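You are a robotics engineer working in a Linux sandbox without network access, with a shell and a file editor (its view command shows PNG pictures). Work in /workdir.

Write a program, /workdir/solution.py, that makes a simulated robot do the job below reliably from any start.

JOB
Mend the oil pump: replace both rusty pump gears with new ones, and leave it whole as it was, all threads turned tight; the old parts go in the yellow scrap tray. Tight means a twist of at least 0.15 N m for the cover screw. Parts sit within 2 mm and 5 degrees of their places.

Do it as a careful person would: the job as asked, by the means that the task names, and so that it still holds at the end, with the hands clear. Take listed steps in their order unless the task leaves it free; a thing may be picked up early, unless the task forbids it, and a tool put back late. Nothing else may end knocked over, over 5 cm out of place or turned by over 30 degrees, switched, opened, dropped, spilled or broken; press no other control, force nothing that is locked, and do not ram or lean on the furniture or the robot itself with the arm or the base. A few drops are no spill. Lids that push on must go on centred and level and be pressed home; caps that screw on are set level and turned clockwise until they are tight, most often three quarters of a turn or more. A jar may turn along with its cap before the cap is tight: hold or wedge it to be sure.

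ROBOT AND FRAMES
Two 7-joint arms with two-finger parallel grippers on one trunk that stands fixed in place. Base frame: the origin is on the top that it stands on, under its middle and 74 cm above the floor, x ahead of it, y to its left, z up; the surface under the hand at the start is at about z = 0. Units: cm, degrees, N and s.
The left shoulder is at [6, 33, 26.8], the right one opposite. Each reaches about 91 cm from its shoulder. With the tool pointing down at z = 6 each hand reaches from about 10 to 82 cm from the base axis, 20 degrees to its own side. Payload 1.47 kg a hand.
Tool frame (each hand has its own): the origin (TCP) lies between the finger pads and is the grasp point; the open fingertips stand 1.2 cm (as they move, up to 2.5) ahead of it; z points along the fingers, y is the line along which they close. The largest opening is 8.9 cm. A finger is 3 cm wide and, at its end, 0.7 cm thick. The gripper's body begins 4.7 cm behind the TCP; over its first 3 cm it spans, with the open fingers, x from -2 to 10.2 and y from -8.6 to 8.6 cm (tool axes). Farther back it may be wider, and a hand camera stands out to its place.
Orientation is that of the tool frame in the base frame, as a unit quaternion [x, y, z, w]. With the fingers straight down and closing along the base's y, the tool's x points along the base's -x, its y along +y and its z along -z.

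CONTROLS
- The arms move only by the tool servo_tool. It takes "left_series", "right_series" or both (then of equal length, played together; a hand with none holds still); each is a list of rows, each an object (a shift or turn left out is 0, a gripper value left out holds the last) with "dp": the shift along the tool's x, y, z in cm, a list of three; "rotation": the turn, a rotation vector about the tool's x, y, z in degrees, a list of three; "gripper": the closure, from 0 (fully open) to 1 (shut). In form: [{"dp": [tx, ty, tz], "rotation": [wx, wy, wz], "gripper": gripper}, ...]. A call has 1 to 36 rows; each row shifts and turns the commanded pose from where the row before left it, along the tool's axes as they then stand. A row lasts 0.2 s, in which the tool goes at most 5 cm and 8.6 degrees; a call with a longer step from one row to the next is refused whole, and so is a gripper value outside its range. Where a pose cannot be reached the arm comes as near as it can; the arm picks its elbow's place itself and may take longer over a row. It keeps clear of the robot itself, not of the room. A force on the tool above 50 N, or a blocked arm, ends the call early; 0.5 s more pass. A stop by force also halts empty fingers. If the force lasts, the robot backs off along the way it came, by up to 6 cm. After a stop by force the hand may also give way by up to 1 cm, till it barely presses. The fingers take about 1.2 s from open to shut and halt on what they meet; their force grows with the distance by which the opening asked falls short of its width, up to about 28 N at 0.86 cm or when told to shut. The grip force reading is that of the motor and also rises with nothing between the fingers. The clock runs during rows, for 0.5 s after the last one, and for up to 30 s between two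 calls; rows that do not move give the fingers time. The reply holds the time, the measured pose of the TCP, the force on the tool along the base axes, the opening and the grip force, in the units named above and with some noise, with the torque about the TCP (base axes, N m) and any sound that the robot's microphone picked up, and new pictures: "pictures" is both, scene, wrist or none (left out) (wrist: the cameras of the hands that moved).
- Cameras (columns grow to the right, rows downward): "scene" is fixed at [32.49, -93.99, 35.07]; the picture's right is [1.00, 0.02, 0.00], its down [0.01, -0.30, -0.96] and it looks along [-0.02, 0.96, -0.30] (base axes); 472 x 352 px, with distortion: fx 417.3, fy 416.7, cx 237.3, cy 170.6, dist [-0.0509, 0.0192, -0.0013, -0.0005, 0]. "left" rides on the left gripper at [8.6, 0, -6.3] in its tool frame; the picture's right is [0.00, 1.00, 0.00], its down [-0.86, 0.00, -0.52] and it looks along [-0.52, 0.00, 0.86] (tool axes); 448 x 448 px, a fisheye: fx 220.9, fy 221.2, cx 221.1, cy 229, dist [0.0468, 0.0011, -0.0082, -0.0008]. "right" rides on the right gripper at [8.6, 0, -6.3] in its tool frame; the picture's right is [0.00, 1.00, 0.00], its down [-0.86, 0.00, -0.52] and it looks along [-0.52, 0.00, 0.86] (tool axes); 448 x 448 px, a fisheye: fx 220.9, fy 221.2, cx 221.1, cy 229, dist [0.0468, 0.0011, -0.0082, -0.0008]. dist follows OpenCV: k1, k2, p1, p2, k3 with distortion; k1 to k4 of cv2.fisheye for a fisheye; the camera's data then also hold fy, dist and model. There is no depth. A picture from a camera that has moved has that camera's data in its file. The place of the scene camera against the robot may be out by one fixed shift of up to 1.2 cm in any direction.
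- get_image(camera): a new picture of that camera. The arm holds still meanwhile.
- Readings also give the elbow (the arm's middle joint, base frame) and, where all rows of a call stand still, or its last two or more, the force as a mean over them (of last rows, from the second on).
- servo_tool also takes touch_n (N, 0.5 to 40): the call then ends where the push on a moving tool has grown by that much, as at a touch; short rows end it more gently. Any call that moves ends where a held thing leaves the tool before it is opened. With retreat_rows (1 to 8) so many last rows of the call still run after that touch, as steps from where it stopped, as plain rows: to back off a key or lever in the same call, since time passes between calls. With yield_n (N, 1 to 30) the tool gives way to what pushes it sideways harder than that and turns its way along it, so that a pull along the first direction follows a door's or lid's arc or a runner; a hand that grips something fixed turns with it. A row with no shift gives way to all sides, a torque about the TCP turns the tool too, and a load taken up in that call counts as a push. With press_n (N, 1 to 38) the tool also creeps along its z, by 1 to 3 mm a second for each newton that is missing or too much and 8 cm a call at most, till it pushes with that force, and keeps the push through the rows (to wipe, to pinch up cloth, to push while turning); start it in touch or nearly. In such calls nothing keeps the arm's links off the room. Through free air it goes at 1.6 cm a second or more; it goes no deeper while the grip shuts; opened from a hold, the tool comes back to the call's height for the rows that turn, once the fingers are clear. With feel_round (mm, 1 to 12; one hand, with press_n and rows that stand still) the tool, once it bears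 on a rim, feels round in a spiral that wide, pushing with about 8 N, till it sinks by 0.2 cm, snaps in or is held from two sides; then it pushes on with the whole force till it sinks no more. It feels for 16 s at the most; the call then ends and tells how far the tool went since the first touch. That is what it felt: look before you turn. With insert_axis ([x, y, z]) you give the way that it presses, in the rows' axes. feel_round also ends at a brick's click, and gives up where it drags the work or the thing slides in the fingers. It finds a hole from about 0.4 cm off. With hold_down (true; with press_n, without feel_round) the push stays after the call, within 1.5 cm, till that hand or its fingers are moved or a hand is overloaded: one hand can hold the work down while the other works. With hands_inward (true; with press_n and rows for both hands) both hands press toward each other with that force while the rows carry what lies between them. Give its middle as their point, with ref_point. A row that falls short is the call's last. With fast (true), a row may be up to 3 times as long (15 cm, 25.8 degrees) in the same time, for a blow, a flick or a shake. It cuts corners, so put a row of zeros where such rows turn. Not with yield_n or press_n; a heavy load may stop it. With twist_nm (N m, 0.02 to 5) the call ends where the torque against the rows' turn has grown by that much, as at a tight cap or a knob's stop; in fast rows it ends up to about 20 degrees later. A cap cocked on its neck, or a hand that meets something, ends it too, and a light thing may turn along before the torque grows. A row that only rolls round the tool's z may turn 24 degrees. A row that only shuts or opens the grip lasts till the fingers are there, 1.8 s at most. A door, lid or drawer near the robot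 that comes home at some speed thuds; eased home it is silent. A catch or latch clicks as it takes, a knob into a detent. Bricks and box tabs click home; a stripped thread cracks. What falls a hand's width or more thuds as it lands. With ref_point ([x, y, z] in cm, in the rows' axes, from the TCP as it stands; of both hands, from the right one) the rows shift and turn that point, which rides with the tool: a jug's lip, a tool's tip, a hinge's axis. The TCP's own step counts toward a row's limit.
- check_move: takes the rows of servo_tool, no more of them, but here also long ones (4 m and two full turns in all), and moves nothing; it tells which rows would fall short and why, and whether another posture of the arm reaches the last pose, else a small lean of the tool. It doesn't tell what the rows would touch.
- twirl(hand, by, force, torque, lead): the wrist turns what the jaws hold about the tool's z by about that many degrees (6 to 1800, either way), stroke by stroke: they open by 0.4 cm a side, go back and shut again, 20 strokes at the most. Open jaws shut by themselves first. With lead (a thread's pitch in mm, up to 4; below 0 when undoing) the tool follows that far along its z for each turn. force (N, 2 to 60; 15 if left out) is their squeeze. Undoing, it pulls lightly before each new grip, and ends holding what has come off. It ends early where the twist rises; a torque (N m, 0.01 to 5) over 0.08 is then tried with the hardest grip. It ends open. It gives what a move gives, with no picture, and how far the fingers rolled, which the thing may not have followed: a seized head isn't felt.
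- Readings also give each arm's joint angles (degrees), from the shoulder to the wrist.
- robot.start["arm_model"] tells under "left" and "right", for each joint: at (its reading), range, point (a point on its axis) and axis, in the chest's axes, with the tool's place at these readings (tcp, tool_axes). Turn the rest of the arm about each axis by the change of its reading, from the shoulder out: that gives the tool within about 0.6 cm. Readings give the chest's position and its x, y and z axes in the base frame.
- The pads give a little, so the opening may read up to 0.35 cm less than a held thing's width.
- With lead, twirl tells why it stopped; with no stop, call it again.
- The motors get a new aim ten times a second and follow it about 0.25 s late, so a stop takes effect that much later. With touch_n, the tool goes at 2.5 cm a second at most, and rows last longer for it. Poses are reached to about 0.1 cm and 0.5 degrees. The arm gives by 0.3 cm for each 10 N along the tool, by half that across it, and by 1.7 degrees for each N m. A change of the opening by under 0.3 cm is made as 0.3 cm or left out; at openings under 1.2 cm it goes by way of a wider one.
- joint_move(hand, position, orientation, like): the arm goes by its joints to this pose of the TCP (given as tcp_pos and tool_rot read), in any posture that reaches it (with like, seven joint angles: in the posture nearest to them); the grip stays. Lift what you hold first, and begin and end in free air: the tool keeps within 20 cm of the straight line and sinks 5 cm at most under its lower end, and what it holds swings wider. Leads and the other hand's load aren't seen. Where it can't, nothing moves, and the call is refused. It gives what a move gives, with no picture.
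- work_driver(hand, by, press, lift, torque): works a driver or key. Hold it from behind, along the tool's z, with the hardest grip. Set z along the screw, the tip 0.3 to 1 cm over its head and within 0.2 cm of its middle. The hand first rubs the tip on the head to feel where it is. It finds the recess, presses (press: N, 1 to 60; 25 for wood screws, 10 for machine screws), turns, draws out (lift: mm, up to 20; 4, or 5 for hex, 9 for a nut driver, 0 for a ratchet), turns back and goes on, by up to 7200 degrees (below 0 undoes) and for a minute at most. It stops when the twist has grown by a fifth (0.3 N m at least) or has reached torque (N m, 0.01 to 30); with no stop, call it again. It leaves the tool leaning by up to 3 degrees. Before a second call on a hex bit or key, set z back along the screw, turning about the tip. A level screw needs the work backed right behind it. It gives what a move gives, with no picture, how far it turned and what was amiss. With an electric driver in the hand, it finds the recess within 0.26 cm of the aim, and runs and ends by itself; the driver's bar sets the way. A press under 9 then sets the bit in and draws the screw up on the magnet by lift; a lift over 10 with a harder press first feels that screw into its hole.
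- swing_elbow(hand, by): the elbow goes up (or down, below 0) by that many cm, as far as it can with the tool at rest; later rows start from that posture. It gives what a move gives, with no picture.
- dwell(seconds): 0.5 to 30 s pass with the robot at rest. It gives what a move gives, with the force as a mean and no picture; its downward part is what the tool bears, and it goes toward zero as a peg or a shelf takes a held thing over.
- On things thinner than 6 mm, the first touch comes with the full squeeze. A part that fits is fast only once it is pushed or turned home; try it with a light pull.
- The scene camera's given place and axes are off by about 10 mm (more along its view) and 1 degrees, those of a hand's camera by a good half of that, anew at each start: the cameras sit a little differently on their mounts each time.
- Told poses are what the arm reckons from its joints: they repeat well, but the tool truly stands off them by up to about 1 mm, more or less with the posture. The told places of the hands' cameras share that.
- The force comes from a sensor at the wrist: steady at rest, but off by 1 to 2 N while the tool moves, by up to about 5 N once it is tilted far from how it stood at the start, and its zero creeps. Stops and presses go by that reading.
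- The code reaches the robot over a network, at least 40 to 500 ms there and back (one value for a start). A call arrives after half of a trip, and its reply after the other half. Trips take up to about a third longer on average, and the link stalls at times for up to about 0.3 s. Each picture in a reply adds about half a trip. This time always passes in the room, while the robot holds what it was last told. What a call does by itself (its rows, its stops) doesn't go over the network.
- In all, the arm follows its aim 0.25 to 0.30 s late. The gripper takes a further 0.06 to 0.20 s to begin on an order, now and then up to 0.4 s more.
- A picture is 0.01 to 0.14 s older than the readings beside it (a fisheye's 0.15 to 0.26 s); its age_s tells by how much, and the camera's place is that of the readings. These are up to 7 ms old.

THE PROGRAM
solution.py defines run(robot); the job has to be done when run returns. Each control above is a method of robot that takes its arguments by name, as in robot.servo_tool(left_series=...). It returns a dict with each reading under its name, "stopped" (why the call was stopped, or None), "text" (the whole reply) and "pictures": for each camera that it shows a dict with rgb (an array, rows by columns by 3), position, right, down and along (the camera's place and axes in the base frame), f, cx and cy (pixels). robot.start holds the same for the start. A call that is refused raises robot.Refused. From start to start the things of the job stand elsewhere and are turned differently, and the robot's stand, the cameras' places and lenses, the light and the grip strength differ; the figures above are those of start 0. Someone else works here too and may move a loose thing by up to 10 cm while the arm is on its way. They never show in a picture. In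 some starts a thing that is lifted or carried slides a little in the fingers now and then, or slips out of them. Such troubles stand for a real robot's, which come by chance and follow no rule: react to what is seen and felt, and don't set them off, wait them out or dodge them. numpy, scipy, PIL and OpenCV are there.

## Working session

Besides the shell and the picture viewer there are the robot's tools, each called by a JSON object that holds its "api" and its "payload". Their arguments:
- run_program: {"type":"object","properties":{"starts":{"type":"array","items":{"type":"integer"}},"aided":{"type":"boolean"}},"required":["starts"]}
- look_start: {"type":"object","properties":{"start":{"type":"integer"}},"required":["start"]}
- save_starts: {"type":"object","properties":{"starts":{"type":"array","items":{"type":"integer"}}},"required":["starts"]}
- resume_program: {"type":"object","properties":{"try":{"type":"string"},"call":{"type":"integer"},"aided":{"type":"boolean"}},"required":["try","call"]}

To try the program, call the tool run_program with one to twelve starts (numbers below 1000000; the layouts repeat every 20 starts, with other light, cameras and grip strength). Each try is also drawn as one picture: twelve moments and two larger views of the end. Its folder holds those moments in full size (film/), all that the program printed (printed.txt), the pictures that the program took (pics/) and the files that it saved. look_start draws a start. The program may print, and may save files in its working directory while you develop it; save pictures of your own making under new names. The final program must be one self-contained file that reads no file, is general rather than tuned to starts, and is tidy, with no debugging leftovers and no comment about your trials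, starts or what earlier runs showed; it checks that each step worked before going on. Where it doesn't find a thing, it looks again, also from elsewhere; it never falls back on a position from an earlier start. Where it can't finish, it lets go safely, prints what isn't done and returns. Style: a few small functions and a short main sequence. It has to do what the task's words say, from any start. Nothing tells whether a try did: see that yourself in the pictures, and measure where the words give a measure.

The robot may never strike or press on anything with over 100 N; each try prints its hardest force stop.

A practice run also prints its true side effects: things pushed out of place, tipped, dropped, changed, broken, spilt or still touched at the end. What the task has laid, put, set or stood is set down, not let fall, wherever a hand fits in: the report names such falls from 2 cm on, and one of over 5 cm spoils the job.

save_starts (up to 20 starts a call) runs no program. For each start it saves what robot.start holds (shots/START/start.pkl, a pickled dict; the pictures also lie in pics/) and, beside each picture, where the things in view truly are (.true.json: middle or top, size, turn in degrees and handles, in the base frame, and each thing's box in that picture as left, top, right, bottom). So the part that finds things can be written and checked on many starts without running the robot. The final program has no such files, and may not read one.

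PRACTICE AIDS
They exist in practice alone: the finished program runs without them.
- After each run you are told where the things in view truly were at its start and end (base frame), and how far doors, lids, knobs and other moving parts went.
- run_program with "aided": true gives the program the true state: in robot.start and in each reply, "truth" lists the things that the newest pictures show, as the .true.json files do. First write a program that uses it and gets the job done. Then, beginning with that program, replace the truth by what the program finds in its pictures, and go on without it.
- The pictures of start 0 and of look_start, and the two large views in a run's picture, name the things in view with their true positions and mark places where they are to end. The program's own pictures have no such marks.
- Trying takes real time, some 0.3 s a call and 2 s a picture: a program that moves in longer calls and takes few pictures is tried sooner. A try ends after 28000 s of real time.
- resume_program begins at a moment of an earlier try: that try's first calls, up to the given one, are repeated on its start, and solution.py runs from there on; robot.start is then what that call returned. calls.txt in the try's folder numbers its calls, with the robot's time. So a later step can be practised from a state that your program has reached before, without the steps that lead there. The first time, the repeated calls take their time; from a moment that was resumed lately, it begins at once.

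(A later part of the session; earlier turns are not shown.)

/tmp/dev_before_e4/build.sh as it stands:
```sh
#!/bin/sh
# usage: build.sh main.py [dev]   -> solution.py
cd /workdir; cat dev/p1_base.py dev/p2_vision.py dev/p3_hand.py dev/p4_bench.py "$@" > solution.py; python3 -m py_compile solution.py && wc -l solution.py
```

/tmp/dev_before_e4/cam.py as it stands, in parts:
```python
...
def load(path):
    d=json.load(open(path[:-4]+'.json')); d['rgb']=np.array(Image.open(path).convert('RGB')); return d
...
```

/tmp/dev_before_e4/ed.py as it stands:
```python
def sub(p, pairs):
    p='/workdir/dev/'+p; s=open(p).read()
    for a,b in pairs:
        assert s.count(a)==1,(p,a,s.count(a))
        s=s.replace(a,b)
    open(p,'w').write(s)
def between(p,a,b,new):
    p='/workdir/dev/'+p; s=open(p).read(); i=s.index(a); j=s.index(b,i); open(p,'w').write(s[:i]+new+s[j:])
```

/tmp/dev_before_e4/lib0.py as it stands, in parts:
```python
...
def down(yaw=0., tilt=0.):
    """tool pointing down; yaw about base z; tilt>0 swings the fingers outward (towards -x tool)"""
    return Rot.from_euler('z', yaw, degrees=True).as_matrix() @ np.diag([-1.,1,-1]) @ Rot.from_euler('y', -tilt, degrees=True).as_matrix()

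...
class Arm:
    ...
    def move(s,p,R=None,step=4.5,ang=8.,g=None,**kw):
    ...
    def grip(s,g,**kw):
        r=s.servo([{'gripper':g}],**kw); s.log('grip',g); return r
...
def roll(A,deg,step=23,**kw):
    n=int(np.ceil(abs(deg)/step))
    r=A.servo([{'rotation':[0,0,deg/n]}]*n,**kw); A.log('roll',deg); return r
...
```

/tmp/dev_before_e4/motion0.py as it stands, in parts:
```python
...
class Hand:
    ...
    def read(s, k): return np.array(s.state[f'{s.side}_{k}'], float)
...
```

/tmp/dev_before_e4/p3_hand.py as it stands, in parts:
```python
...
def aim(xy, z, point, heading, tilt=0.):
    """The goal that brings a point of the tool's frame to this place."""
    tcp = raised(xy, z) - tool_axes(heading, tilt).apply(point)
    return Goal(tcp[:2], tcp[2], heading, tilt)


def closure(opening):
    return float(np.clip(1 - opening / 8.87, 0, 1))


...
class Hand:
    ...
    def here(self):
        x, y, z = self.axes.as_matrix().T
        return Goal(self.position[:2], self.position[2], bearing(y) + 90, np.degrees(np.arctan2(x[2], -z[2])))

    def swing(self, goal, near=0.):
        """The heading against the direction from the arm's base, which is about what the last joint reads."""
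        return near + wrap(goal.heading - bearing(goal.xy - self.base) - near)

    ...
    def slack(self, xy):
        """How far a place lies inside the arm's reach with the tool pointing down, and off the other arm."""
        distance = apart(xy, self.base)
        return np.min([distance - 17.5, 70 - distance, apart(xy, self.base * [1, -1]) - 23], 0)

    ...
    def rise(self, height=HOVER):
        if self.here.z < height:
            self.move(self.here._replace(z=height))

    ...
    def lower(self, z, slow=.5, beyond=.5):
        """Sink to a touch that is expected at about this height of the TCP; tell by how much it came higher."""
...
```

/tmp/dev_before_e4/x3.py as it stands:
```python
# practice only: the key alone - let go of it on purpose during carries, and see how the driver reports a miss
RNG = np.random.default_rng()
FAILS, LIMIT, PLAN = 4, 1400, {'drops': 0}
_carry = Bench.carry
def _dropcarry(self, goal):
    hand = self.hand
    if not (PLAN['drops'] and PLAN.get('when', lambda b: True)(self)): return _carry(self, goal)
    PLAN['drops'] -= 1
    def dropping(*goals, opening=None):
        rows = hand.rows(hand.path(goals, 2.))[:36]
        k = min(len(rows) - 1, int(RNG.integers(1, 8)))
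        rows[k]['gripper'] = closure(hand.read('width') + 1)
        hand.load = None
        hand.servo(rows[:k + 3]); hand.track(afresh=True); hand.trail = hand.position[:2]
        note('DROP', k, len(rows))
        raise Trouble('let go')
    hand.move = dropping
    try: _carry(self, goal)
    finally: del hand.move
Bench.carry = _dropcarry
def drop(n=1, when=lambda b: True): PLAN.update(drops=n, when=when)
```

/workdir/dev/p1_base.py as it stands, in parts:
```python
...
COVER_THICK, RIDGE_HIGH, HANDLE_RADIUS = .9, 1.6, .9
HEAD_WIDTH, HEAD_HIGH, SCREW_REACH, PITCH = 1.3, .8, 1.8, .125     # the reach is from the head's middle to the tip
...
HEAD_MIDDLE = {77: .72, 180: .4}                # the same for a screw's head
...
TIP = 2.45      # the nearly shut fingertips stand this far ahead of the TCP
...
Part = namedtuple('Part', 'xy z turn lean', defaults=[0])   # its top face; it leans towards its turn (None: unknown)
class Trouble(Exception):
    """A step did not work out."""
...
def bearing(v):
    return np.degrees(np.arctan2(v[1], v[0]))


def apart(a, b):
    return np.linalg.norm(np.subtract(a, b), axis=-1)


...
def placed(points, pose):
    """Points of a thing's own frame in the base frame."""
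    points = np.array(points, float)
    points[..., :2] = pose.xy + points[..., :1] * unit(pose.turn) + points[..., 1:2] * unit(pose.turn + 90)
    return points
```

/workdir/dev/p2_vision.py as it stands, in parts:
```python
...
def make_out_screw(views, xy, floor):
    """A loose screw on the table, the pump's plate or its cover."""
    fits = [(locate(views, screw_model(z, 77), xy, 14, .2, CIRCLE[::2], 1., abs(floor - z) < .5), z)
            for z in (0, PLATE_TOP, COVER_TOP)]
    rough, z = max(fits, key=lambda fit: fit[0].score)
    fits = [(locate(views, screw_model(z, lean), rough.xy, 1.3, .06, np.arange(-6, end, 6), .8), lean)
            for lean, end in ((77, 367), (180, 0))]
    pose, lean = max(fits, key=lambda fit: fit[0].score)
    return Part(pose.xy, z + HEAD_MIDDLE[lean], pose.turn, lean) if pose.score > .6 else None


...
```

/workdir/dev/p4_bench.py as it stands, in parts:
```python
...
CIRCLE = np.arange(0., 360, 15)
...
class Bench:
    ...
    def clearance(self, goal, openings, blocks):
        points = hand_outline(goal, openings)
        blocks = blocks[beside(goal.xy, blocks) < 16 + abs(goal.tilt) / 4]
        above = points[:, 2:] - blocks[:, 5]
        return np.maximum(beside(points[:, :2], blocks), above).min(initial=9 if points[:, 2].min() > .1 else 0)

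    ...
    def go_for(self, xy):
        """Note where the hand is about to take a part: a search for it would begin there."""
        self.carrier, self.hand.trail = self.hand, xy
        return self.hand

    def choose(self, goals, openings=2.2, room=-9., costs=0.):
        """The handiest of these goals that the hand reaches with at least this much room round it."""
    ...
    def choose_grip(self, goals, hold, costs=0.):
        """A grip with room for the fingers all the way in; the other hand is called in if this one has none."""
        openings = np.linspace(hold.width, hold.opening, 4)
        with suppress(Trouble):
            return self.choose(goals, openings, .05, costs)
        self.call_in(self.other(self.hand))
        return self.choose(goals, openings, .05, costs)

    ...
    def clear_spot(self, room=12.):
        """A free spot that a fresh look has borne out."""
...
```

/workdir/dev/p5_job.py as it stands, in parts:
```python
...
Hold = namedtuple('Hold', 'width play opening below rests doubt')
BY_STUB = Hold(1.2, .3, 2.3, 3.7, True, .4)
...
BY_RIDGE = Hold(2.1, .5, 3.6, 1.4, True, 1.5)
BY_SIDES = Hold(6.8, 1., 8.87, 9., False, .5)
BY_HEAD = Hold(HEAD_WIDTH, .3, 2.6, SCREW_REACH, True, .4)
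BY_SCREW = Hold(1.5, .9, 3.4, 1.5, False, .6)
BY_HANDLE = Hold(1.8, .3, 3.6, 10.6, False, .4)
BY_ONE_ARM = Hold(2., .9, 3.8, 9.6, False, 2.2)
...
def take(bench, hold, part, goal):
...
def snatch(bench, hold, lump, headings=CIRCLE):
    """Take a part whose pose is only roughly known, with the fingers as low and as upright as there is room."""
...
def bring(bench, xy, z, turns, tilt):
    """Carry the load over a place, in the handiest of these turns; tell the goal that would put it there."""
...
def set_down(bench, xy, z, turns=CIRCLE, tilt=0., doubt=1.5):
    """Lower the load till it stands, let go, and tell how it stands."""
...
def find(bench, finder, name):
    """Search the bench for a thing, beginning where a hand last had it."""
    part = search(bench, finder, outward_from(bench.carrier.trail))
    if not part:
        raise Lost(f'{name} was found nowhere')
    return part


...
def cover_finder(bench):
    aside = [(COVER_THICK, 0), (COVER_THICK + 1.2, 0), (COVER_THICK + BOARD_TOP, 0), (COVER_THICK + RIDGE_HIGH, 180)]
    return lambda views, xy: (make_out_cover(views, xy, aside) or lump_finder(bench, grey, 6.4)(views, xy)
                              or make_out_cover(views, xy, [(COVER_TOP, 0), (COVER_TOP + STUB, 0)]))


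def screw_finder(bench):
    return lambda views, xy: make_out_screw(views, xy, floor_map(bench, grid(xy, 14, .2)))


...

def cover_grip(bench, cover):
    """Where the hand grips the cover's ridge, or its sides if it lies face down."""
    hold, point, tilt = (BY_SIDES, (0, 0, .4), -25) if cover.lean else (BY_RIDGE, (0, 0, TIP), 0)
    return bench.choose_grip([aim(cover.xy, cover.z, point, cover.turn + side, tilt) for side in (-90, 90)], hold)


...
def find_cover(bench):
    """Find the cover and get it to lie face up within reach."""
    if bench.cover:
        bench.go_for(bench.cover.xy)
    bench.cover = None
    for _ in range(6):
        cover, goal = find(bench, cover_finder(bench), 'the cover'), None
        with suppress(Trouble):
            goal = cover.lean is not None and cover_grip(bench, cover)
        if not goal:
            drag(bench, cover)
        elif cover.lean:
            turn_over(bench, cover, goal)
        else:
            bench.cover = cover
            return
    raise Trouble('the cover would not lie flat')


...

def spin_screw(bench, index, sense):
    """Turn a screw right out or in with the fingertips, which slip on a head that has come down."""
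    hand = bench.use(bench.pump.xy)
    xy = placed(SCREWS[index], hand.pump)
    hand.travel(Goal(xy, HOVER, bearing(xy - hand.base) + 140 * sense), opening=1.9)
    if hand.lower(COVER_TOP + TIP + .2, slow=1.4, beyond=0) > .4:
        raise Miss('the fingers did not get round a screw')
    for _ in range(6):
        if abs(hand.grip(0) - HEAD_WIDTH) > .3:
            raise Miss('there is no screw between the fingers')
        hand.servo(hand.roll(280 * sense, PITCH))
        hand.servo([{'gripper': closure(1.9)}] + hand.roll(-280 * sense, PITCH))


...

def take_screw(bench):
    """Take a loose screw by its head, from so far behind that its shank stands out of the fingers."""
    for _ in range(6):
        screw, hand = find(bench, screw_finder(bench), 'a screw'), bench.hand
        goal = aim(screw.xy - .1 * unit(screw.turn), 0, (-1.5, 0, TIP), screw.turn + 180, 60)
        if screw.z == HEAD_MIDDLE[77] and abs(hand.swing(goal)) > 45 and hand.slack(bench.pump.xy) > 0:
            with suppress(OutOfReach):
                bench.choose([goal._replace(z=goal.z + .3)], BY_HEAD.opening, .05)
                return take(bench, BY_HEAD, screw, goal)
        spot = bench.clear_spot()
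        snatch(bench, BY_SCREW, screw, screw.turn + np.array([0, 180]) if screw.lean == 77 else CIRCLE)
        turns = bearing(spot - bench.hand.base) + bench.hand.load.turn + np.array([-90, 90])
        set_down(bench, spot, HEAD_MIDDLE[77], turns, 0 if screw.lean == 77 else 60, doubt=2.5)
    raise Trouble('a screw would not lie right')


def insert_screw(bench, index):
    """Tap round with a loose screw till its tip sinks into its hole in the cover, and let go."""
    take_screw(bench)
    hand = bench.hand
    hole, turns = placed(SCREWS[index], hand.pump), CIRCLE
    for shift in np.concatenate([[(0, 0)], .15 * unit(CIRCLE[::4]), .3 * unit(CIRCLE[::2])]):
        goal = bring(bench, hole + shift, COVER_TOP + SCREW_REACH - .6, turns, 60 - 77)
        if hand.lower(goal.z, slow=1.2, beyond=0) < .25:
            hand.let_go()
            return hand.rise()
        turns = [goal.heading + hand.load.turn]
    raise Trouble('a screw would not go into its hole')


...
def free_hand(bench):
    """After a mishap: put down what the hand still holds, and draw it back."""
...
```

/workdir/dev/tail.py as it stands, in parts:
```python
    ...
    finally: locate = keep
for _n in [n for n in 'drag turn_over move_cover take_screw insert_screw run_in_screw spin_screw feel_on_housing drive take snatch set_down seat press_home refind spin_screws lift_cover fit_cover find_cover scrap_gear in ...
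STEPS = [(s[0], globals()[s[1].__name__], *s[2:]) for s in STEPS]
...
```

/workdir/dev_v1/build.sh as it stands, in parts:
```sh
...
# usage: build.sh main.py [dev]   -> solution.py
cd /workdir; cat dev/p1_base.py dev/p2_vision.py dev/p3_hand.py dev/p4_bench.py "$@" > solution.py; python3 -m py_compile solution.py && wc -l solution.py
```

```bash
cd /workdir; cat > /tmp/e6.py <<'E'
exec(open('dev/ed.py').read())
between('p5_job.py', 'def cover_grip(bench, cover):', 'def spin_screw(', '''def cover_grip(bench, cover, shift=0.):
    """Where the hand grips the cover's ridge, or its sides if it lies face down."""
    hold, point, tilt = (BY_SIDES, (0, 0, .4), -25) if cover.lean else (BY_RIDGE, (0, 0, TIP), 0)
    xy = placed((0, shift), cover)
    return bench.choose_grip([aim(xy, cover.z, point, cover.turn + side, tilt) for side in (-90, 90)], hold)


def turn_over(bench, cover, spot):
    """Stand the cover on its end so that it leans towards the hand, and draw the hand out from under it."""
    take(bench, BY_SIDES, cover, cover_grip(bench, cover))
    hand = bench.hand
    headings = bearing(spot - hand.base) + np.array([-110, -90, -70, 70, 90, 110])
    goal = bring(bench, spot, 5., headings + hand.load.turn, 80)
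    hand.lower(goal.z, slow=1.5, beyond=1.)
    hand.grip(BY_SIDES.opening)
    hand.move(aim(hand.here.xy, hand.here.z, (0, 0, 10), goal.heading, goal.tilt))
    hand.rise(18)


def find_cover(bench):
    """Find the cover. One that lies face down is turned over, one that is propped up is laid on a clear spot."""
    if bench.cover:
        bench.go_for(bench.cover.xy)
    bench.cover = None
    for across in range(90, 450, 60):
        cover = find(bench, cover_finder(bench), 'the cover')
        if cover.lean == 0:
            bench.cover = cover
            return
        spot = bench.clear_spot()
        with suppress(Miss, OutOfReach):
            if cover.lean and across != 210:
                turn_over(bench, cover, spot)
            else:
                snatch(bench, BY_OUTLINE, cover, cover.turn + across + np.array([-15, 0, 15, 165, 180, 195]))
                set_down(bench, spot, COVER_THICK, doubt=7)
        free_hand(bench)
    raise Trouble('the cover would not lie flat')


def take_cover(bench):
    """Take the cover by its ridge; further along it, if a finger comes down on something."""
    cover, bench.cover = bench.cover, None
    for shift in (0, 1.5, -1.5):
        with suppress(Miss):
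            return take(bench, BY_RIDGE, cover, cover_grip(bench, cover, shift))
    raise Trouble('the fingers did not get hold of the cover')


''')
between('p5_job.py', 'def take_screw(bench):', 'def insert_screw(', '''def head_grip(bench, xy, turns):
    """Where the hand grips a screw on the table by its head, so aslant that the shank stands out of the fingers."""
    goals = [aim(xy, 0, (-1.5, 0, TIP), turn + 180, 60) for turn in turns]
    return bench.choose([goal for goal in goals if abs(bench.hand.swing(goal)) > 45], BY_HEAD.opening, .05)


def lay_screw(bench, screw):
    """Move a screw to a clear spot, and turn it so that the hand gets at its head."""
    spot = bench.clear_spot()
    try:
        snatch(bench, BY_HEAD._replace(rests=False), screw, screw.turn + np.array([0, 180]))
    except OutOfReach:
        snatch(bench, BY_OUTLINE._replace(width=1.7, play=1.1, opening=3.4), screw._replace(xy=placed((-.6, 0), screw)))
    turn = head_grip(bench, spot, CIRCLE).heading + 180
    set_down(bench, spot, HEAD_MIDDLE[77], [turn] if screw.lean == 77 else CIRCLE, 60 * (screw.lean != 77), 2.5)


def take_screw(bench):
    for _ in range(5):
        screw = find(bench, screw_finder(bench), 'a screw')
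        if screw.z == HEAD_MIDDLE[77] and bench.hand.slack(bench.pump.xy) > 0:
            with suppress(OutOfReach):
                return take(bench, BY_HEAD, screw, head_grip(bench, placed((-.1, 0), screw), [screw.turn]))
        lay_screw(bench, screw)
    raise Trouble('a screw would not lie right')


''')
sub('p5_job.py', [
("BY_HEAD._replace(rests=False)", "BY_SCREW_SIDES"),
("BY_OUTLINE._replace(width=1.7, play=1.1, opening=3.4)", "BY_SCREW_ANYHOW"),
("BY_SCREW = Hold(1.5, .9, 3.4, 1.5, False, .6)\n", "BY_SCREW_SIDES = Hold(HEAD_WIDTH, .6, 2., 1.5, False, .6)\nBY_SCREW_ANYHOW = Hold(1.7, 1.1, 3.4, 1.5, False, .6)\n"),
("BY_HEAD = Hold(", "BY_OUTLINE = Hold(4.8, 3.3, 8.87, 5., False, 1.5)\nBY_HEAD = Hold("),
("if cover.lean and across != 210:", "if cover.lean and attempt % 3 < 2:"),
("    for across in range(90, 450, 60):\n        cover = find(", "    for attempt in range(6):\n        cover = find("),
("cover.turn + across + np.array([-15, 0, 15, 165, 180, 195])", "cover.turn + 60 * attempt + np.r_[75:106:15, 255:286:15]"),
])
sub('p4_bench.py', [("points[:, 2].min() > .1 else 0", "points[:, 2].min() > -.1 else 0")])
sub('p2_vision.py', [("    return Part(pose.xy, z + HEAD_MIDDLE[lean], pose.turn, lean) if pose.score > .6 else None",
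"    worth_a_look = rough.score > .6 and apart(pose.xy, xy) > 7\n    return Part(pose.xy, z + HEAD_MIDDLE[lean], pose.turn, lean) if pose.score > .6 or worth_a_look else None")])
sub('tail.py', [("drag turn_over", "lay_screw turn_over")])
E
python3 /tmp/e6.py
cat > dev/m_job.py <<'E'
FAILS, LIMIT = 9, 2200
_n = {'cover': int(RNG.integers(0, 2)), 'gears': 2}
def _when(b):
    hold = b.hand.load.hold
    if hold is BY_RIDGE:
        _n['cover'] -= 1
        return _n['cover'] == -1
    if hold is BY_STUB and _n['gears'] and RNG.random() < .25:
        _n['gears'] -= 1
        return True
    return False
drop(9, _when)
E
cat > dev/sum <<'E'
#!/bin/sh
# usage: sum RUN : one-line outline of each start's log
for d in /workdir/runs/$1_*; do echo "== $(basename $d)"; sed -e 's/^ *[0-9.]* #\([0-9]*\) */\1 /' $d/log.txt | grep -v "! choose" | grep -E "^[0-9]+ (DROP|MISS|! (persist|${2:-tighten_screw|return_key|lift_cover|fit_cover|scrap_gear|fit_gear|run_in_screw}) |> (lay_key|stand_key|snatch|shift_gear|fetch_stray|turn_over|insert_screw|feel_on_housing) |< find )" | grep -v "let go')" | sed -e 's/Trouble//' -e 's/ arr(24,)//' -e 's/^\([0-9]* > [a-z_]* *[A-Z_]*\) .*/\1/' -e 's/  */ /g' -e 's/< find P/F/' | cut -c1-60 | tr '\n' '|' | cut -c1-${W:-900}; echo; done
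E
grep -n "drag" dev/p5_job.py; dev/build.sh dev/p5_job.py dev/x3.py dev/m_job.py dev/tail.py
```

```text
1596 solution.py
```

{"api": "run_program", "payload": {"starts": [3,4,5,6,7,10,12,13,14,15], "aided": true}}

```text
start 3: the program ran to its end; ended at 242 s after 103 calls; force stops 0; side effects: op cover is still touched; picture: runs/032_start3/film.png
truly, at the start (base frame, cm): new pump gear middle [32.1, 8.2, 2.6], turned -170.0 degrees; new pump gear middle [12.8, 7.8, 2.6], turned -130.0 degrees; pump cover middle [22.2, 13.0, 6.1], turned -90.0 degrees; cover screw middle [18.7, 16.1, 5.4], turned -90.0 degrees; cover screw middle [25.7, 9.9, 5.4], turned -90.0 degrees; yellow scrap tray top [14.8, -14.8, 0.4], turned -115.0 degrees; red hex key middle [35.0, 33.1, 5.7], turned -128.0 degrees; leaflet middle [54.1, 5.2, 13.3], turned -94.0 degrees; gear board middle [31.7, 35.6, 1.6], turned -128.0 degrees
truly, at the end (base frame, cm): new pump gear middle [32.1, 8.2, 2.6], turned -170.0 degrees; new pump gear middle [12.8, 7.8, 2.6], turned -130.0 degrees; pump cover middle [22.1, 13.0, 8.8], turned -90.0 degrees; cover screw middle [18.6, 16.1, 8.2], turned 151.0 degrees; cover screw middle [25.6, 9.9, 8.2], turned 148.0 degrees; yellow scrap tray top [14.8, -14.8, 0.4], turned -115.0 degrees; red hex key middle [35.0, 33.1, 5.7], turned -128.0 degrees; gear board middle [31.7, 35.6, 1.6], turned -128.0 degrees; yellow scrap tray middle [14.8, -14.8, 1.5], turned -115.0 degrees; leaflet middle [54.1, 5.2, 13.3], turned -94.0 degrees; connecting rod middle [31.0, -88.0, 8.0], turned -90.0 degrees; new piston middle [19.0, -90.5, 2.4], turned -66.0 degrees; gudgeon pin middle [22.7, -77.0, 3.8], turned -90.0 degrees; rod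 rack middle [31.0, -88.0, 5.1], turned -90.0 degrees; pin board middle [25.5, -77.0, 2.4], turned -90.0 degrees
mbda b: True)(self)): return _carry(self, goal)
                              ~~~~~~~~~~~~~~~~~~~~~~~~~~~~~~~~^^^^^^
  File "solution.py", line 1493, in _when
    _n['cover'] -= 1
    ~~^^^^^^^^^
TypeError: string indices must be integers, not 'str'

t 241.2 calls 103

start 4: the program ran to its end; ended at 214 s after 100 calls; force stops 0; side effects: op cover is still touched; picture: runs/032_start4/film.png
truly, at the start (base frame, cm): new pump gear middle [38.8, -7.2, 2.6], turned 97.0 degrees; new pump gear middle [32.1, -1.4, 2.6], turned 52.0 degrees; pump cover middle [27.2, -12.0, 6.1], turned -90.0 degrees; cover screw middle [23.7, -8.9, 5.4], turned -90.0 degrees; cover screw middle [30.7, -15.1, 5.4], turned -90.0 degrees; yellow scrap tray top [40.8, -42.1, 0.4], turned -109.0 degrees; red hex key middle [24.6, 10.8, 5.7], turned -111.0 degrees; yellow scrap tray middle [40.8, -42.1, 1.5], turned -109.0 degrees; leaflet middle [62.1, -22.5, 13.3], turned -89.0 degrees; gear board middle [20.6, 12.3, 1.6], turned -111.0 degrees
truly, at the end (base frame, cm): new pump gear middle [38.8, -7.2, 2.6], turned 97.0 degrees; new pump gear middle [32.1, -1.4, 2.6], turned 52.0 degrees; pump cover middle [27.1, -12.1, 8.8], turned -90.0 degrees; cover screw middle [23.7, -8.9, 8.1], turned 150.0 degrees; cover screw middle [30.7, -15.1, 8.2], turned 154.0 degrees; red hex key middle [24.6, 10.8, 5.7], turned -111.0 degrees; gear board middle [20.6, 12.3, 1.6], turned -111.0 degrees; yellow scrap tray middle [40.8, -42.1, 1.5], turned -109.0 degrees; leaflet middle [62.1, -22.5, 13.3], turned -89.0 degrees
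mbda b: True)(self)): return _carry(self, goal)
                              ~~~~~~~~~~~~~~~~~~~~~~~~~~~~~~~~^^^^^^
  File "solution.py", line 1493, in _when
    _n['cover'] -= 1
    ~~^^^^^^^^^
TypeError: string indices must be integers, not 'str'

t 213.7 calls 100

start 5: the program ran to its end; ended at 240 s after 102 calls; force stops 0; side effects: op cover is still touched; picture: runs/032_start5/film.png
truly, at the start (base frame, cm): new pump gear middle [15.0, -0.3, 2.6], turned 42.0 degrees; new pump gear middle [30.2, 19.6, 2.6], turned 158.0 degrees; pump cover middle [27.2, -12.0, 6.1], turned -90.0 degrees; cover screw middle [23.7, -8.9, 5.4], turned -90.0 degrees; cover screw middle [30.7, -15.1, 5.4], turned -90.0 degrees; yellow scrap tray top [37.2, -35.8, 0.4], turned -67.0 degrees; red hex key middle [43.2, 5.1, 5.7], turned -106.0 degrees; yellow scrap tray middle [37.2, -35.8, 1.5], turned -67.0 degrees; leaflet middle [61.3, -8.6, 13.3], turned -89.0 degrees; gear board middle [39.2, 6.3, 1.6], turned -106.0 degrees
truly, at the end (base frame, cm): new pump gear middle [15.0, -0.3, 2.6], turned 42.0 degrees; new pump gear middle [30.2, 19.6, 2.6], turned 158.0 degrees; pump cover middle [27.2, -12.0, 8.8], turned -90.0 degrees; cover screw middle [23.7, -8.9, 8.2], turned 149.0 degrees; cover screw middle [30.7, -15.1, 8.2], turned 153.0 degrees; rusty pump gear middle [27.2, -10.2, 3.7], turned -90.0 degrees; rusty pump gear middle [27.2, -13.8, 3.7], turned -72.0 degrees; yellow scrap tray top [37.2, -35.8, 0.4], turned -67.0 degrees; red hex key middle [43.2, 5.1, 5.7], turned -106.0 degrees; gear board middle [39.2, 6.3, 1.6], turned -106.0 degrees; yellow scrap tray middle [37.2, -35.8, 1.5], turned -67.0 degrees; leaflet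 middle [61.3, -8.6, 13.3], turned -89.0 degrees
mbda b: True)(self)): return _carry(self, goal)
                              ~~~~~~~~~~~~~~~~~~~~~~~~~~~~~~~~^^^^^^
  File "solution.py", line 1493, in _when
    _n['cover'] -= 1
    ~~^^^^^^^^^
TypeError: string indices must be integers, not 'str'

t 239.6 calls 102

start 6: the program ran to its end; ended at 244 s after 100 calls; force stops 0; side effects: op cover is still touched; picture: runs/032_start6/film.png
truly, at the start (base frame, cm): new pump gear middle [6.7, 9.5, 2.6], turned 24.0 degrees; new pump gear middle [29.4, -0.6, 2.6], turned 6.0 degrees; pump cover middle [17.2, -12.0, 6.1], turned -90.0 degrees; cover screw middle [13.7, -8.9, 5.4], turned -90.0 degrees; cover screw middle [20.7, -15.1, 5.4], turned -90.0 degrees; yellow scrap tray top [30.0, -43.9, 0.4], turned -88.0 degrees; red hex key middle [31.5, 9.6, 5.7], turned -89.0 degrees; leaflet middle [56.8, -10.8, 13.3], turned -90.0 degrees; yellow scrap tray middle [30.0, -43.9, 1.5], turned -88.0 degrees; gear board middle [27.3, 9.6, 1.6], turned -89.0 degrees
truly, at the end (base frame, cm): new pump gear middle [6.7, 9.5, 2.6], turned 24.0 degrees; new pump gear middle [29.4, -0.6, 2.6], turned 6.0 degrees; pump cover middle [17.2, -12.1, 8.8], turned -91.0 degrees; cover screw middle [13.7, -8.8, 8.2], turned 150.0 degrees; cover screw middle [20.7, -15.1, 8.2], turned 148.0 degrees; rusty pump gear middle [17.2, -10.2, 3.7], turned -90.0 degrees; yellow scrap tray top [30.0, -43.9, 0.4], turned -88.0 degrees; gear board middle [27.3, 9.6, 1.6], turned -89.0 degrees; red hex key middle [31.5, 9.6, 5.7], turned -89.0 degrees; yellow scrap tray middle [30.0, -43.9, 1.5], turned -88.0 degrees; leaflet middle [56.8, -10.8, 13.3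], turned -90.0 degrees
mbda b: True)(self)): return _carry(self, goal)
                              ~~~~~~~~~~~~~~~~~~~~~~~~~~~~~~~~^^^^^^
  File "solution.py", line 1493, in _when
    _n['cover'] -= 1
    ~~^^^^^^^^^
TypeError: string indices must be integers, not 'str'

t 243.4 calls 100

start 7: the program ran to its end; ended at 203 s after 102 calls; force stops 0; side effects: op cover is still touched; picture: runs/032_start7/film.png
truly, at the start (base frame, cm): new pump gear middle [27.1, -12.6, 2.6], turned 50.0 degrees; new pump gear middle [31.8, -27.9, 2.6], turned 125.0 degrees; pump cover middle [22.2, -22.0, 6.1], turned -90.0 degrees; cover screw middle [18.7, -18.9, 5.4], turned -90.0 degrees; cover screw middle [25.7, -25.1, 5.4], turned -90.0 degrees; yellow scrap tray top [31.8, -43.7, 0.4], turned -109.0 degrees; red hex key middle [23.3, 3.8, 5.7], turned -61.0 degrees; leaflet middle [57.3, -28.2, 13.3], turned -98.0 degrees; yellow scrap tray middle [31.8, -43.7, 1.5], turned -109.0 degrees; gear board middle [19.6, 1.7, 1.6], turned -61.0 degrees
truly, at the end (base frame, cm): new pump gear middle [27.1, -12.6, 2.6], turned 50.0 degrees; new pump gear middle [31.8, -27.9, 2.6], turned 125.0 degrees; pump cover middle [22.1, -22.0, 8.9], turned -90.0 degrees; cover screw middle [18.7, -18.8, 8.2], turned 148.0 degrees; cover screw middle [25.7, -25.0, 8.2], turned 147.0 degrees; rusty pump gear middle [22.2, -20.2, 3.7], turned -90.0 degrees; rusty pump gear middle [22.2, -23.8, 3.7], turned -72.0 degrees; yellow scrap tray top [31.8, -43.7, 0.4], turned -109.0 degrees; gear board middle [19.6, 1.7, 1.6], turned -61.0 degrees; red hex key middle [23.3, 3.8, 5.7], turned -61.0 degrees; yellow scrap tray middle [31.8, -43.7, 1.5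], turned -109.0 degrees; leaflet middle [57.3, -28.2, 13.3], turned -98.0 degrees
mbda b: True)(self)): return _carry(self, goal)
                              ~~~~~~~~~~~~~~~~~~~~~~~~~~~~~~~~^^^^^^
  File "solution.py", line 1493, in _when
    _n['cover'] -= 1
    ~~^^^^^^^^^
TypeError: string indices must be integers, not 'str'

t 203.0 calls 102

start 10: the program ran to its end; ended at 373 s after 184 calls; force stops 0; side effects: op cover is still touched; picture: runs/032_start10/film.png
truly, at the start (base frame, cm): new pump gear middle [19.5, -5.2, 2.6], turned -85.0 degrees; new pump gear middle [28.2, 9.7, 2.6], turned 64.0 degrees; pump cover middle [27.2, -22.0, 6.1], turned -90.0 degrees; cover screw middle [23.7, -18.9, 5.4], turned -90.0 degrees; cover screw middle [30.7, -25.1, 5.4], turned -90.0 degrees; yellow scrap tray top [28.4, -45.0, 0.4], turned -54.0 degrees; red hex key middle [41.7, -0.7, 5.7], turned -90.0 degrees; leaflet middle [57.3, -11.2, 13.3], turned -95.0 degrees; gear board middle [37.5, -0.7, 1.6], turned -90.0 degrees; yellow scrap tray middle [28.4, -45.0, 1.5], turned -54.0 degrees
truly, at the end (base frame, cm): new pump gear middle [19.5, -5.2, 2.6], turned -85.0 degrees; new pump gear middle [28.2, 9.7, 2.6], turned 64.0 degrees; pump cover middle [27.1, -22.0, 8.8], turned -90.0 degrees; cover screw middle [23.7, -18.9, 8.2], turned 17.0 degrees; cover screw middle [30.7, -25.1, 8.2], turned 46.0 degrees; rusty pump gear middle [27.2, -23.8, 3.7], turned -72.0 degrees; yellow scrap tray middle [28.4, -45.0, 1.5], turned -54.0 degrees; gear board middle [37.5, -0.7, 1.6], turned -90.0 degrees; red hex key middle [41.7, -0.7, 5.7], turned -90.0 degrees; leaflet middle [57.3, -11.2, 13.3], turned -95.0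 degrees
lift_cover: a part did not come free
mbda b: True)(self)): return _carry(self, goal)
                              ~~~~~~~~~~~~~~~~~~~~~~~~~~~~~~~~^^^^^^
  File "solution.py", line 1493, in _when
    _n['cover'] -= 1
    ~~^^^^^^^^^
TypeError: string indices must be integers, not 'str'

t 372.6 calls 184

start 12: the program ran to its end; ended at 198 s after 100 calls; force stops 0; side effects: op cover is still touched; picture: runs/032_start12/film.png
truly, at the start (base frame, cm): new pump gear middle [19.5, 3.5, 2.6], turned -90.0 degrees; new pump gear middle [37.2, -16.0, 2.6], turned -163.0 degrees; pump cover middle [27.2, -12.0, 6.1], turned -90.0 degrees; cover screw middle [23.7, -8.9, 5.4], turned -90.0 degrees; cover screw middle [30.7, -15.1, 5.4], turned -90.0 degrees; yellow scrap tray top [23.5, -45.4, 0.4], turned -88.0 degrees; red hex key middle [43.6, 12.3, 5.7], turned -76.0 degrees; leaflet middle [60.7, -9.8, 13.3], turned -90.0 degrees; gear board middle [39.5, 11.2, 1.6], turned -76.0 degrees; yellow scrap tray middle [23.5, -45.4, 1.5], turned -88.0 degrees
truly, at the end (base frame, cm): new pump gear middle [19.5, 3.5, 2.6], turned -90.0 degrees; new pump gear middle [37.2, -16.0, 2.6], turned -163.0 degrees; pump cover middle [27.1, -12.0, 8.8], turned -89.0 degrees; cover screw middle [23.7, -8.9, 8.2], turned 148.0 degrees; cover screw middle [30.7, -15.1, 8.2], turned 151.0 degrees; rusty pump gear middle [27.2, -10.2, 3.7], turned -90.0 degrees; rusty pump gear middle [27.2, -13.8, 3.7], turned -72.0 degrees; yellow scrap tray top [23.5, -45.4, 0.4], turned -88.0 degrees; gear board middle [39.5, 11.2, 1.6], turned -76.0 degrees; red hex key middle [43.6, 12.3, 5.7], turned -76.0 degrees; leaflet middle [60.7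, -9.8, 13.3], turned -90.0 degrees; yellow scrap tray middle [23.5, -45.4, 1.5], turned -88.0 degrees
mbda b: True)(self)): return _carry(self, goal)
                              ~~~~~~~~~~~~~~~~~~~~~~~~~~~~~~~~^^^^^^
  File "solution.py", line 1493, in _when
    _n['cover'] -= 1
    ~~^^^^^^^^^
TypeError: string indices must be integers, not 'str'

t 197.8 calls 100

start 13: the program ran to its end; ended at 205 s after 100 calls; force stops 0; side effects: op cover is still touched; picture: runs/032_start13/film.png
truly, at the start (base frame, cm): new pump gear middle [14.8, 9.6, 2.6], turned -54.0 degrees; new pump gear middle [29.2, -1.3, 2.6], turned -64.0 degrees; pump cover middle [27.2, 8.0, 6.1], turned -90.0 degrees; cover screw middle [23.7, 11.1, 5.4], turned -90.0 degrees; cover screw middle [30.7, 4.9, 5.4], turned -90.0 degrees; yellow scrap tray top [20.2, -16.7, 0.4], turned -69.0 degrees; red hex key middle [35.5, 26.0, 5.7], turned -106.0 degrees; leaflet middle [54.2, 16.1, 13.3], turned -88.0 degrees; gear board middle [31.5, 27.1, 1.6], turned -106.0 degrees; yellow scrap tray middle [20.2, -16.7, 1.5], turned -69.0 degrees
truly, at the end (base frame, cm): new pump gear middle [14.8, 9.6, 2.6], turned -54.0 degrees; new pump gear middle [29.2, -1.3, 2.6], turned -64.0 degrees; pump cover middle [27.2, 8.0, 8.8], turned -90.0 degrees; cover screw middle [23.8, 11.2, 8.2], turned 151.0 degrees; cover screw middle [30.8, 5.0, 8.1], turned 152.0 degrees; rusty pump gear middle [27.2, 9.8, 3.7], turned -90.0 degrees; rusty pump gear middle [27.2, 6.2, 3.7], turned -72.0 degrees; yellow scrap tray top [20.2, -16.7, 0.4], turned -69.0 degrees; red hex key middle [35.5, 26.0, 5.7], turned -106.0 degrees; gear board middle [31.5, 27.1, 1.6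], turned -106.0 degrees; leaflet middle [54.2, 16.1, 13.3], turned -88.0 degrees; yellow scrap tray middle [20.2, -16.7, 1.5], turned -69.0 degrees
mbda b: True)(self)): return _carry(self, goal)
                              ~~~~~~~~~~~~~~~~~~~~~~~~~~~~~~~~^^^^^^
  File "solution.py", line 1493, in _when
    _n['cover'] -= 1
    ~~^^^^^^^^^
TypeError: string indices must be integers, not 'str'

t 205.2 calls 100

start 14: the program ran to its end; ended at 232 s after 100 calls; force stops 0; side effects: op cover is still touched; picture: runs/032_start14/film.png
truly, at the start (base frame, cm): new pump gear middle [22.3, 6.0, 2.6], turned 175.0 degrees; new pump gear middle [38.6, -24.2, 2.6], turned -146.0 degrees; pump cover middle [27.2, -22.0, 6.1], turned -90.0 degrees; cover screw middle [23.7, -18.9, 5.4], turned -90.0 degrees; cover screw middle [30.7, -25.1, 5.4], turned -90.0 degrees; yellow scrap tray top [19.5, -52.1, 0.4], turned -86.0 degrees; red hex key middle [26.3, -3.0, 5.7], turned -77.0 degrees; gear board middle [22.2, -3.9, 1.6], turned -77.0 degrees; yellow scrap tray middle [19.5, -52.1, 1.5], turned -86.0 degrees; leaflet middle [59.5, -32.5, 13.3], turned -85.0 degrees
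truly, at the end (base frame, cm): new pump gear middle [22.3, 6.0, 2.6], turned 175.0 degrees; new pump gear middle [38.6, -24.2, 2.6], turned -146.0 degrees; pump cover middle [27.2, -22.0, 8.8], turned -89.0 degrees; cover screw middle [23.7, -18.9, 8.2], turned 137.0 degrees; cover screw middle [30.7, -25.1, 8.2], turned 147.0 degrees; rusty pump gear middle [27.2, -20.2, 3.7], turned -90.0 degrees; rusty pump gear middle [27.2, -23.8, 3.7], turned -72.0 degrees; yellow scrap tray top [19.5, -52.1, 0.4], turned -86.0 degrees; red hex key middle [26.3, -3.0, 5.7], turned -77.0 degrees; gear board middle [22.2, -3.9, 1.6], turned -77.0 degrees; yellow scrap tray middle [19.5, -52.1, 1.5], turned -86.0 degrees; leaflet middle [59.5, -32.5, 13.3], turned -85.0 degrees
mbda b: True)(self)): return _carry(self, goal)
                              ~~~~~~~~~~~~~~~~~~~~~~~~~~~~~~~~^^^^^^
  File "solution.py", line 1493, in _when
    _n['cover'] -= 1
    ~~^^^^^^^^^
TypeError: string indices must be integers, not 'str'

t 231.1 calls 100

start 15: the program ran to its end; ended at 212 s after 100 calls; force stops 0; side effects: op cover is still touched; picture: runs/032_start15/film.png
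truly, at the start (base frame, cm): new pump gear middle [10.8, -10.0, 2.6], turned -142.0 degrees; new pump gear middle [21.2, 18.0, 2.6], turned 161.0 degrees; pump cover middle [22.2, -17.0, 6.1], turned -90.0 degrees; cover screw middle [18.7, -13.9, 5.4], turned -90.0 degrees; cover screw middle [25.7, -20.1, 5.4], turned -90.0 degrees; yellow scrap tray top [27.9, -40.4, 0.4], turned -101.0 degrees; red hex key middle [41.2, -6.2, 5.7], turned -82.0 degrees; gear board middle [37.1, -6.7, 1.6], turned -82.0 degrees; leaflet middle [57.5, -14.3, 13.3], turned -93.0 degrees; yellow scrap tray middle [27.9, -40.4, 1.5], turned -101.0 degrees
truly, at the end (base frame, cm): new pump gear middle [10.8, -10.0, 2.6], turned -142.0 degrees; new pump gear middle [21.2, 18.0, 2.6], turned 161.0 degrees; pump cover middle [22.1, -17.0, 8.8], turned -90.0 degrees; cover screw middle [18.7, -13.9, 8.2], turned 138.0 degrees; cover screw middle [25.7, -20.1, 8.2], turned 157.0 degrees; gear board middle [37.1, -6.7, 1.6], turned -82.0 degrees; red hex key middle [41.2, -6.2, 5.7], turned -82.0 degrees; yellow scrap tray middle [27.9, -40.4, 1.5], turned -101.0 degrees; leaflet middle [57.5, -14.3, 13.3], turned -93.0 degrees
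mbda b: True)(self)): return _carry(self, goal)
                              ~~~~~~~~~~~~~~~~~~~~~~~~~~~~~~~~^^^^^^
  File "solution.py", line 1493, in _when
    _n['cover'] -= 1
    ~~^^^^^^^^^
TypeError: string indices must be integers, not 'str'

t 211.1 calls 100
```

```bash
cd /workdir; sed -i 's/_n\[/LEFT[/g; s/^_n =/LEFT =/' dev/m_job.py; for s in 10 12; do echo == $s; sed -n '/> spin_screw  0/,/! take\|< take/p' runs/032_start$s/log.txt | grep -E "servo [rl] (12|7) |spin_screw|take" | head -18 | sed -e 's/^ *[0-9.]* //' -e 's/  */ /g' -e 's/J7.*//' | cut -c1-110; done; grep -o "cover screw\[[^]]*\]y[-0-9]*" runs/032_start10/log.txt | head -12
```

```text
== 10
#54 > spin_screw 0 -1
#59 servo r 12 [30.73,-25.10,8.41] h157.9 w 1.32 F [-0.90,1.10,0.60] Tz 0.01 
#62 servo r 12 [30.73,-25.11,8.39] h157.7 w 1.29 F [-1.80,0.60,-0.10] Tz -0.01 
#65 servo r 12 [30.71,-25.08,8.37] h157.9 w 1.29 F [-0.40,1.20,-1.60] Tz 0.02 
#68 servo r 12 [30.71,-25.07,8.40] h158.0 w 1.32 F [-4.70,-0.30,2.00] Tz 0.00 
#71 servo r 12 [30.73,-25.10,8.39] h157.6 w 1.29 F [0.10,1.50,-2.30] Tz 0.02 
#74 servo r 12 [30.75,-25.11,8.50] h157.9 w 1.29 F [-0.40,0.60,0.00] Tz 0.00 
#75 < spin_screw None
#75 > spin_screw 1 -1
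#79 servo r 12 [23.72,-18.89,8.37] h178.9 w 1.29 F [-1.50,0.50,0.00] Tz 0.02 
#82 servo r 12 [23.72,-18.87,8.37] h178.9 w 1.29 F [-4.00,-0.50,1.90] Tz -0.01 
#85 servo r 12 [23.71,-18.88,8.38] h178.9 w 1.32 F [-1.80,0.20,0.30] Tz 0.02 
#88 servo r 12 [23.70,-18.89,8.38] h178.9 w 1.29 F [-4.40,0.20,2.30] Tz 0.00 
#91 servo r 12 [23.68,-18.90,8.39] h179.0 w 1.29 F [-3.90,-0.20,2.50] Tz 0.02 
#94 servo r 12 [23.77,-18.91,8.33] h178.6 w 1.29 F [-0.50,0.40,0.20] Tz 0.00 
#95 < spin_screw None
#96 > take BY_RIDGE P([ 27.18 -22.02],5.70,-0.16,0) G([ 27.18 -22.02],8.15,-90.16,0)
#100 servo r 7 {'touch_n': 14} [27.22,-21.98,8.30] h269.9 w 2.07 F [0.40,0.30,0.10] Tz 0.04 
== 12
#54 > spin_screw 0 -1
#58 servo r 12 [30.65,-15.16,8.50] h175.9 w 1.28 F [0.20,0.50,0.40] Tz -0.01 
#61 servo r 12 [30.63,-15.17,8.52] h175.9 w 1.32 F [0.20,0.20,0.00] Tz 0.01 
#64 servo r 12 [30.57,-15.14,8.52] h176.2 w 1.32 F [0.80,0.40,-0.20] Tz -0.01 
#67 servo r 12 [30.60,-15.14,8.54] h176.0 w 1.28 F [0.20,0.20,0.30] Tz -0.01 
#70 servo r 12 [30.56,-15.14,8.53] h176.2 w 1.32 F [0.40,0.40,0.70] Tz 0.00 
#73 servo r 12 [30.57,-15.17,8.52] h175.9 w 1.32 F [-0.20,0.00,0.30] Tz 0.00 
#74 < spin_screw None
#74 > spin_screw 1 -1
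#78 servo r 12 [23.68,-8.99,8.48] h193.6 w 1.32 F [3.60,1.10,-0.50] Tz -0.01 
#81 servo r 12 [23.63,-8.99,8.53] h194.0 w 1.15 F [0.80,1.30,-0.10] Tz 0.00 
#84 servo r 12 [23.62,-9.00,8.46] h194.3 w 1.28 F [0.60,3.40,0.10] Tz 0.01 
#87 servo r 12 [23.61,-9.00,8.44] h194.3 w 1.28 F [1.50,2.80,0.00] Tz -0.02 
#90 servo r 12 [23.62,-9.00,8.43] h193.9 w 1.32 F [0.50,0.30,0.90] Tz -0.01 
#93 servo r 12 [23.57,-9.02,8.43] h194.0 w 1.28 F [0.60,0.50,0.20] Tz -0.01 
#94 < spin_screw None
#95 > take BY_RIDGE P([ 27.09 -12.11],5.70,0.21,0) G([ 27.09 -12.11],8.15,-89.79,0)
#99 servo r 7 {'touch_n': 14} [27.05,-12.08,10.96] h-89.5 w 2.08 F [-0.30,-0.30,-2.10] Tz -0.02 
cover screw[23.7, -18.9, 5.4]y-90
cover screw[30.7, -25.1, 5.4]y-90
cover screw[23.7, -18.9, 5.9]y148
cover screw[30.7, -25.1, 5.9]y149
```

```bash
cd /workdir; cat > /tmp/e7.py <<'E'
exec(open('dev/ed.py').read())
sub('p5_job.py', [("""    for _ in range(6):
        if abs(hand.grip(0) - HEAD_WIDTH) > .3:""", """    for back in 5 * [hand.roll(-280 * sense, PITCH)] + [[]]:
        if abs(hand.grip(0) - HEAD_WIDTH) > .3:"""),
("[{'gripper': closure(1.9)}] + hand.roll(-280 * sense, PITCH))", "[{'gripper': closure(1.9)}] + back)")])
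E
python3 /tmp/e7.py; cat dev/m_job.py; dev/build.sh dev/p5_job.py dev/x3.py dev/m_job.py dev/tail.py
```

```text
FAILS, LIMIT = 9, 2200
LEFT = {'cover': int(RNG.integers(0, 2)), 'gears': 2}
def _when(b):
    hold = b.hand.load.hold
    if hold is BY_RIDGE:
        LEFT['cover'] -= 1
        return LEFT['cover'] == -1
    if hold is BY_STUB and LEFT['gears'] and RNG.random() < .25:
        LEFT['gears'] -= 1
        return True
    return False
drop(9, _when)
1596 solution.py
```

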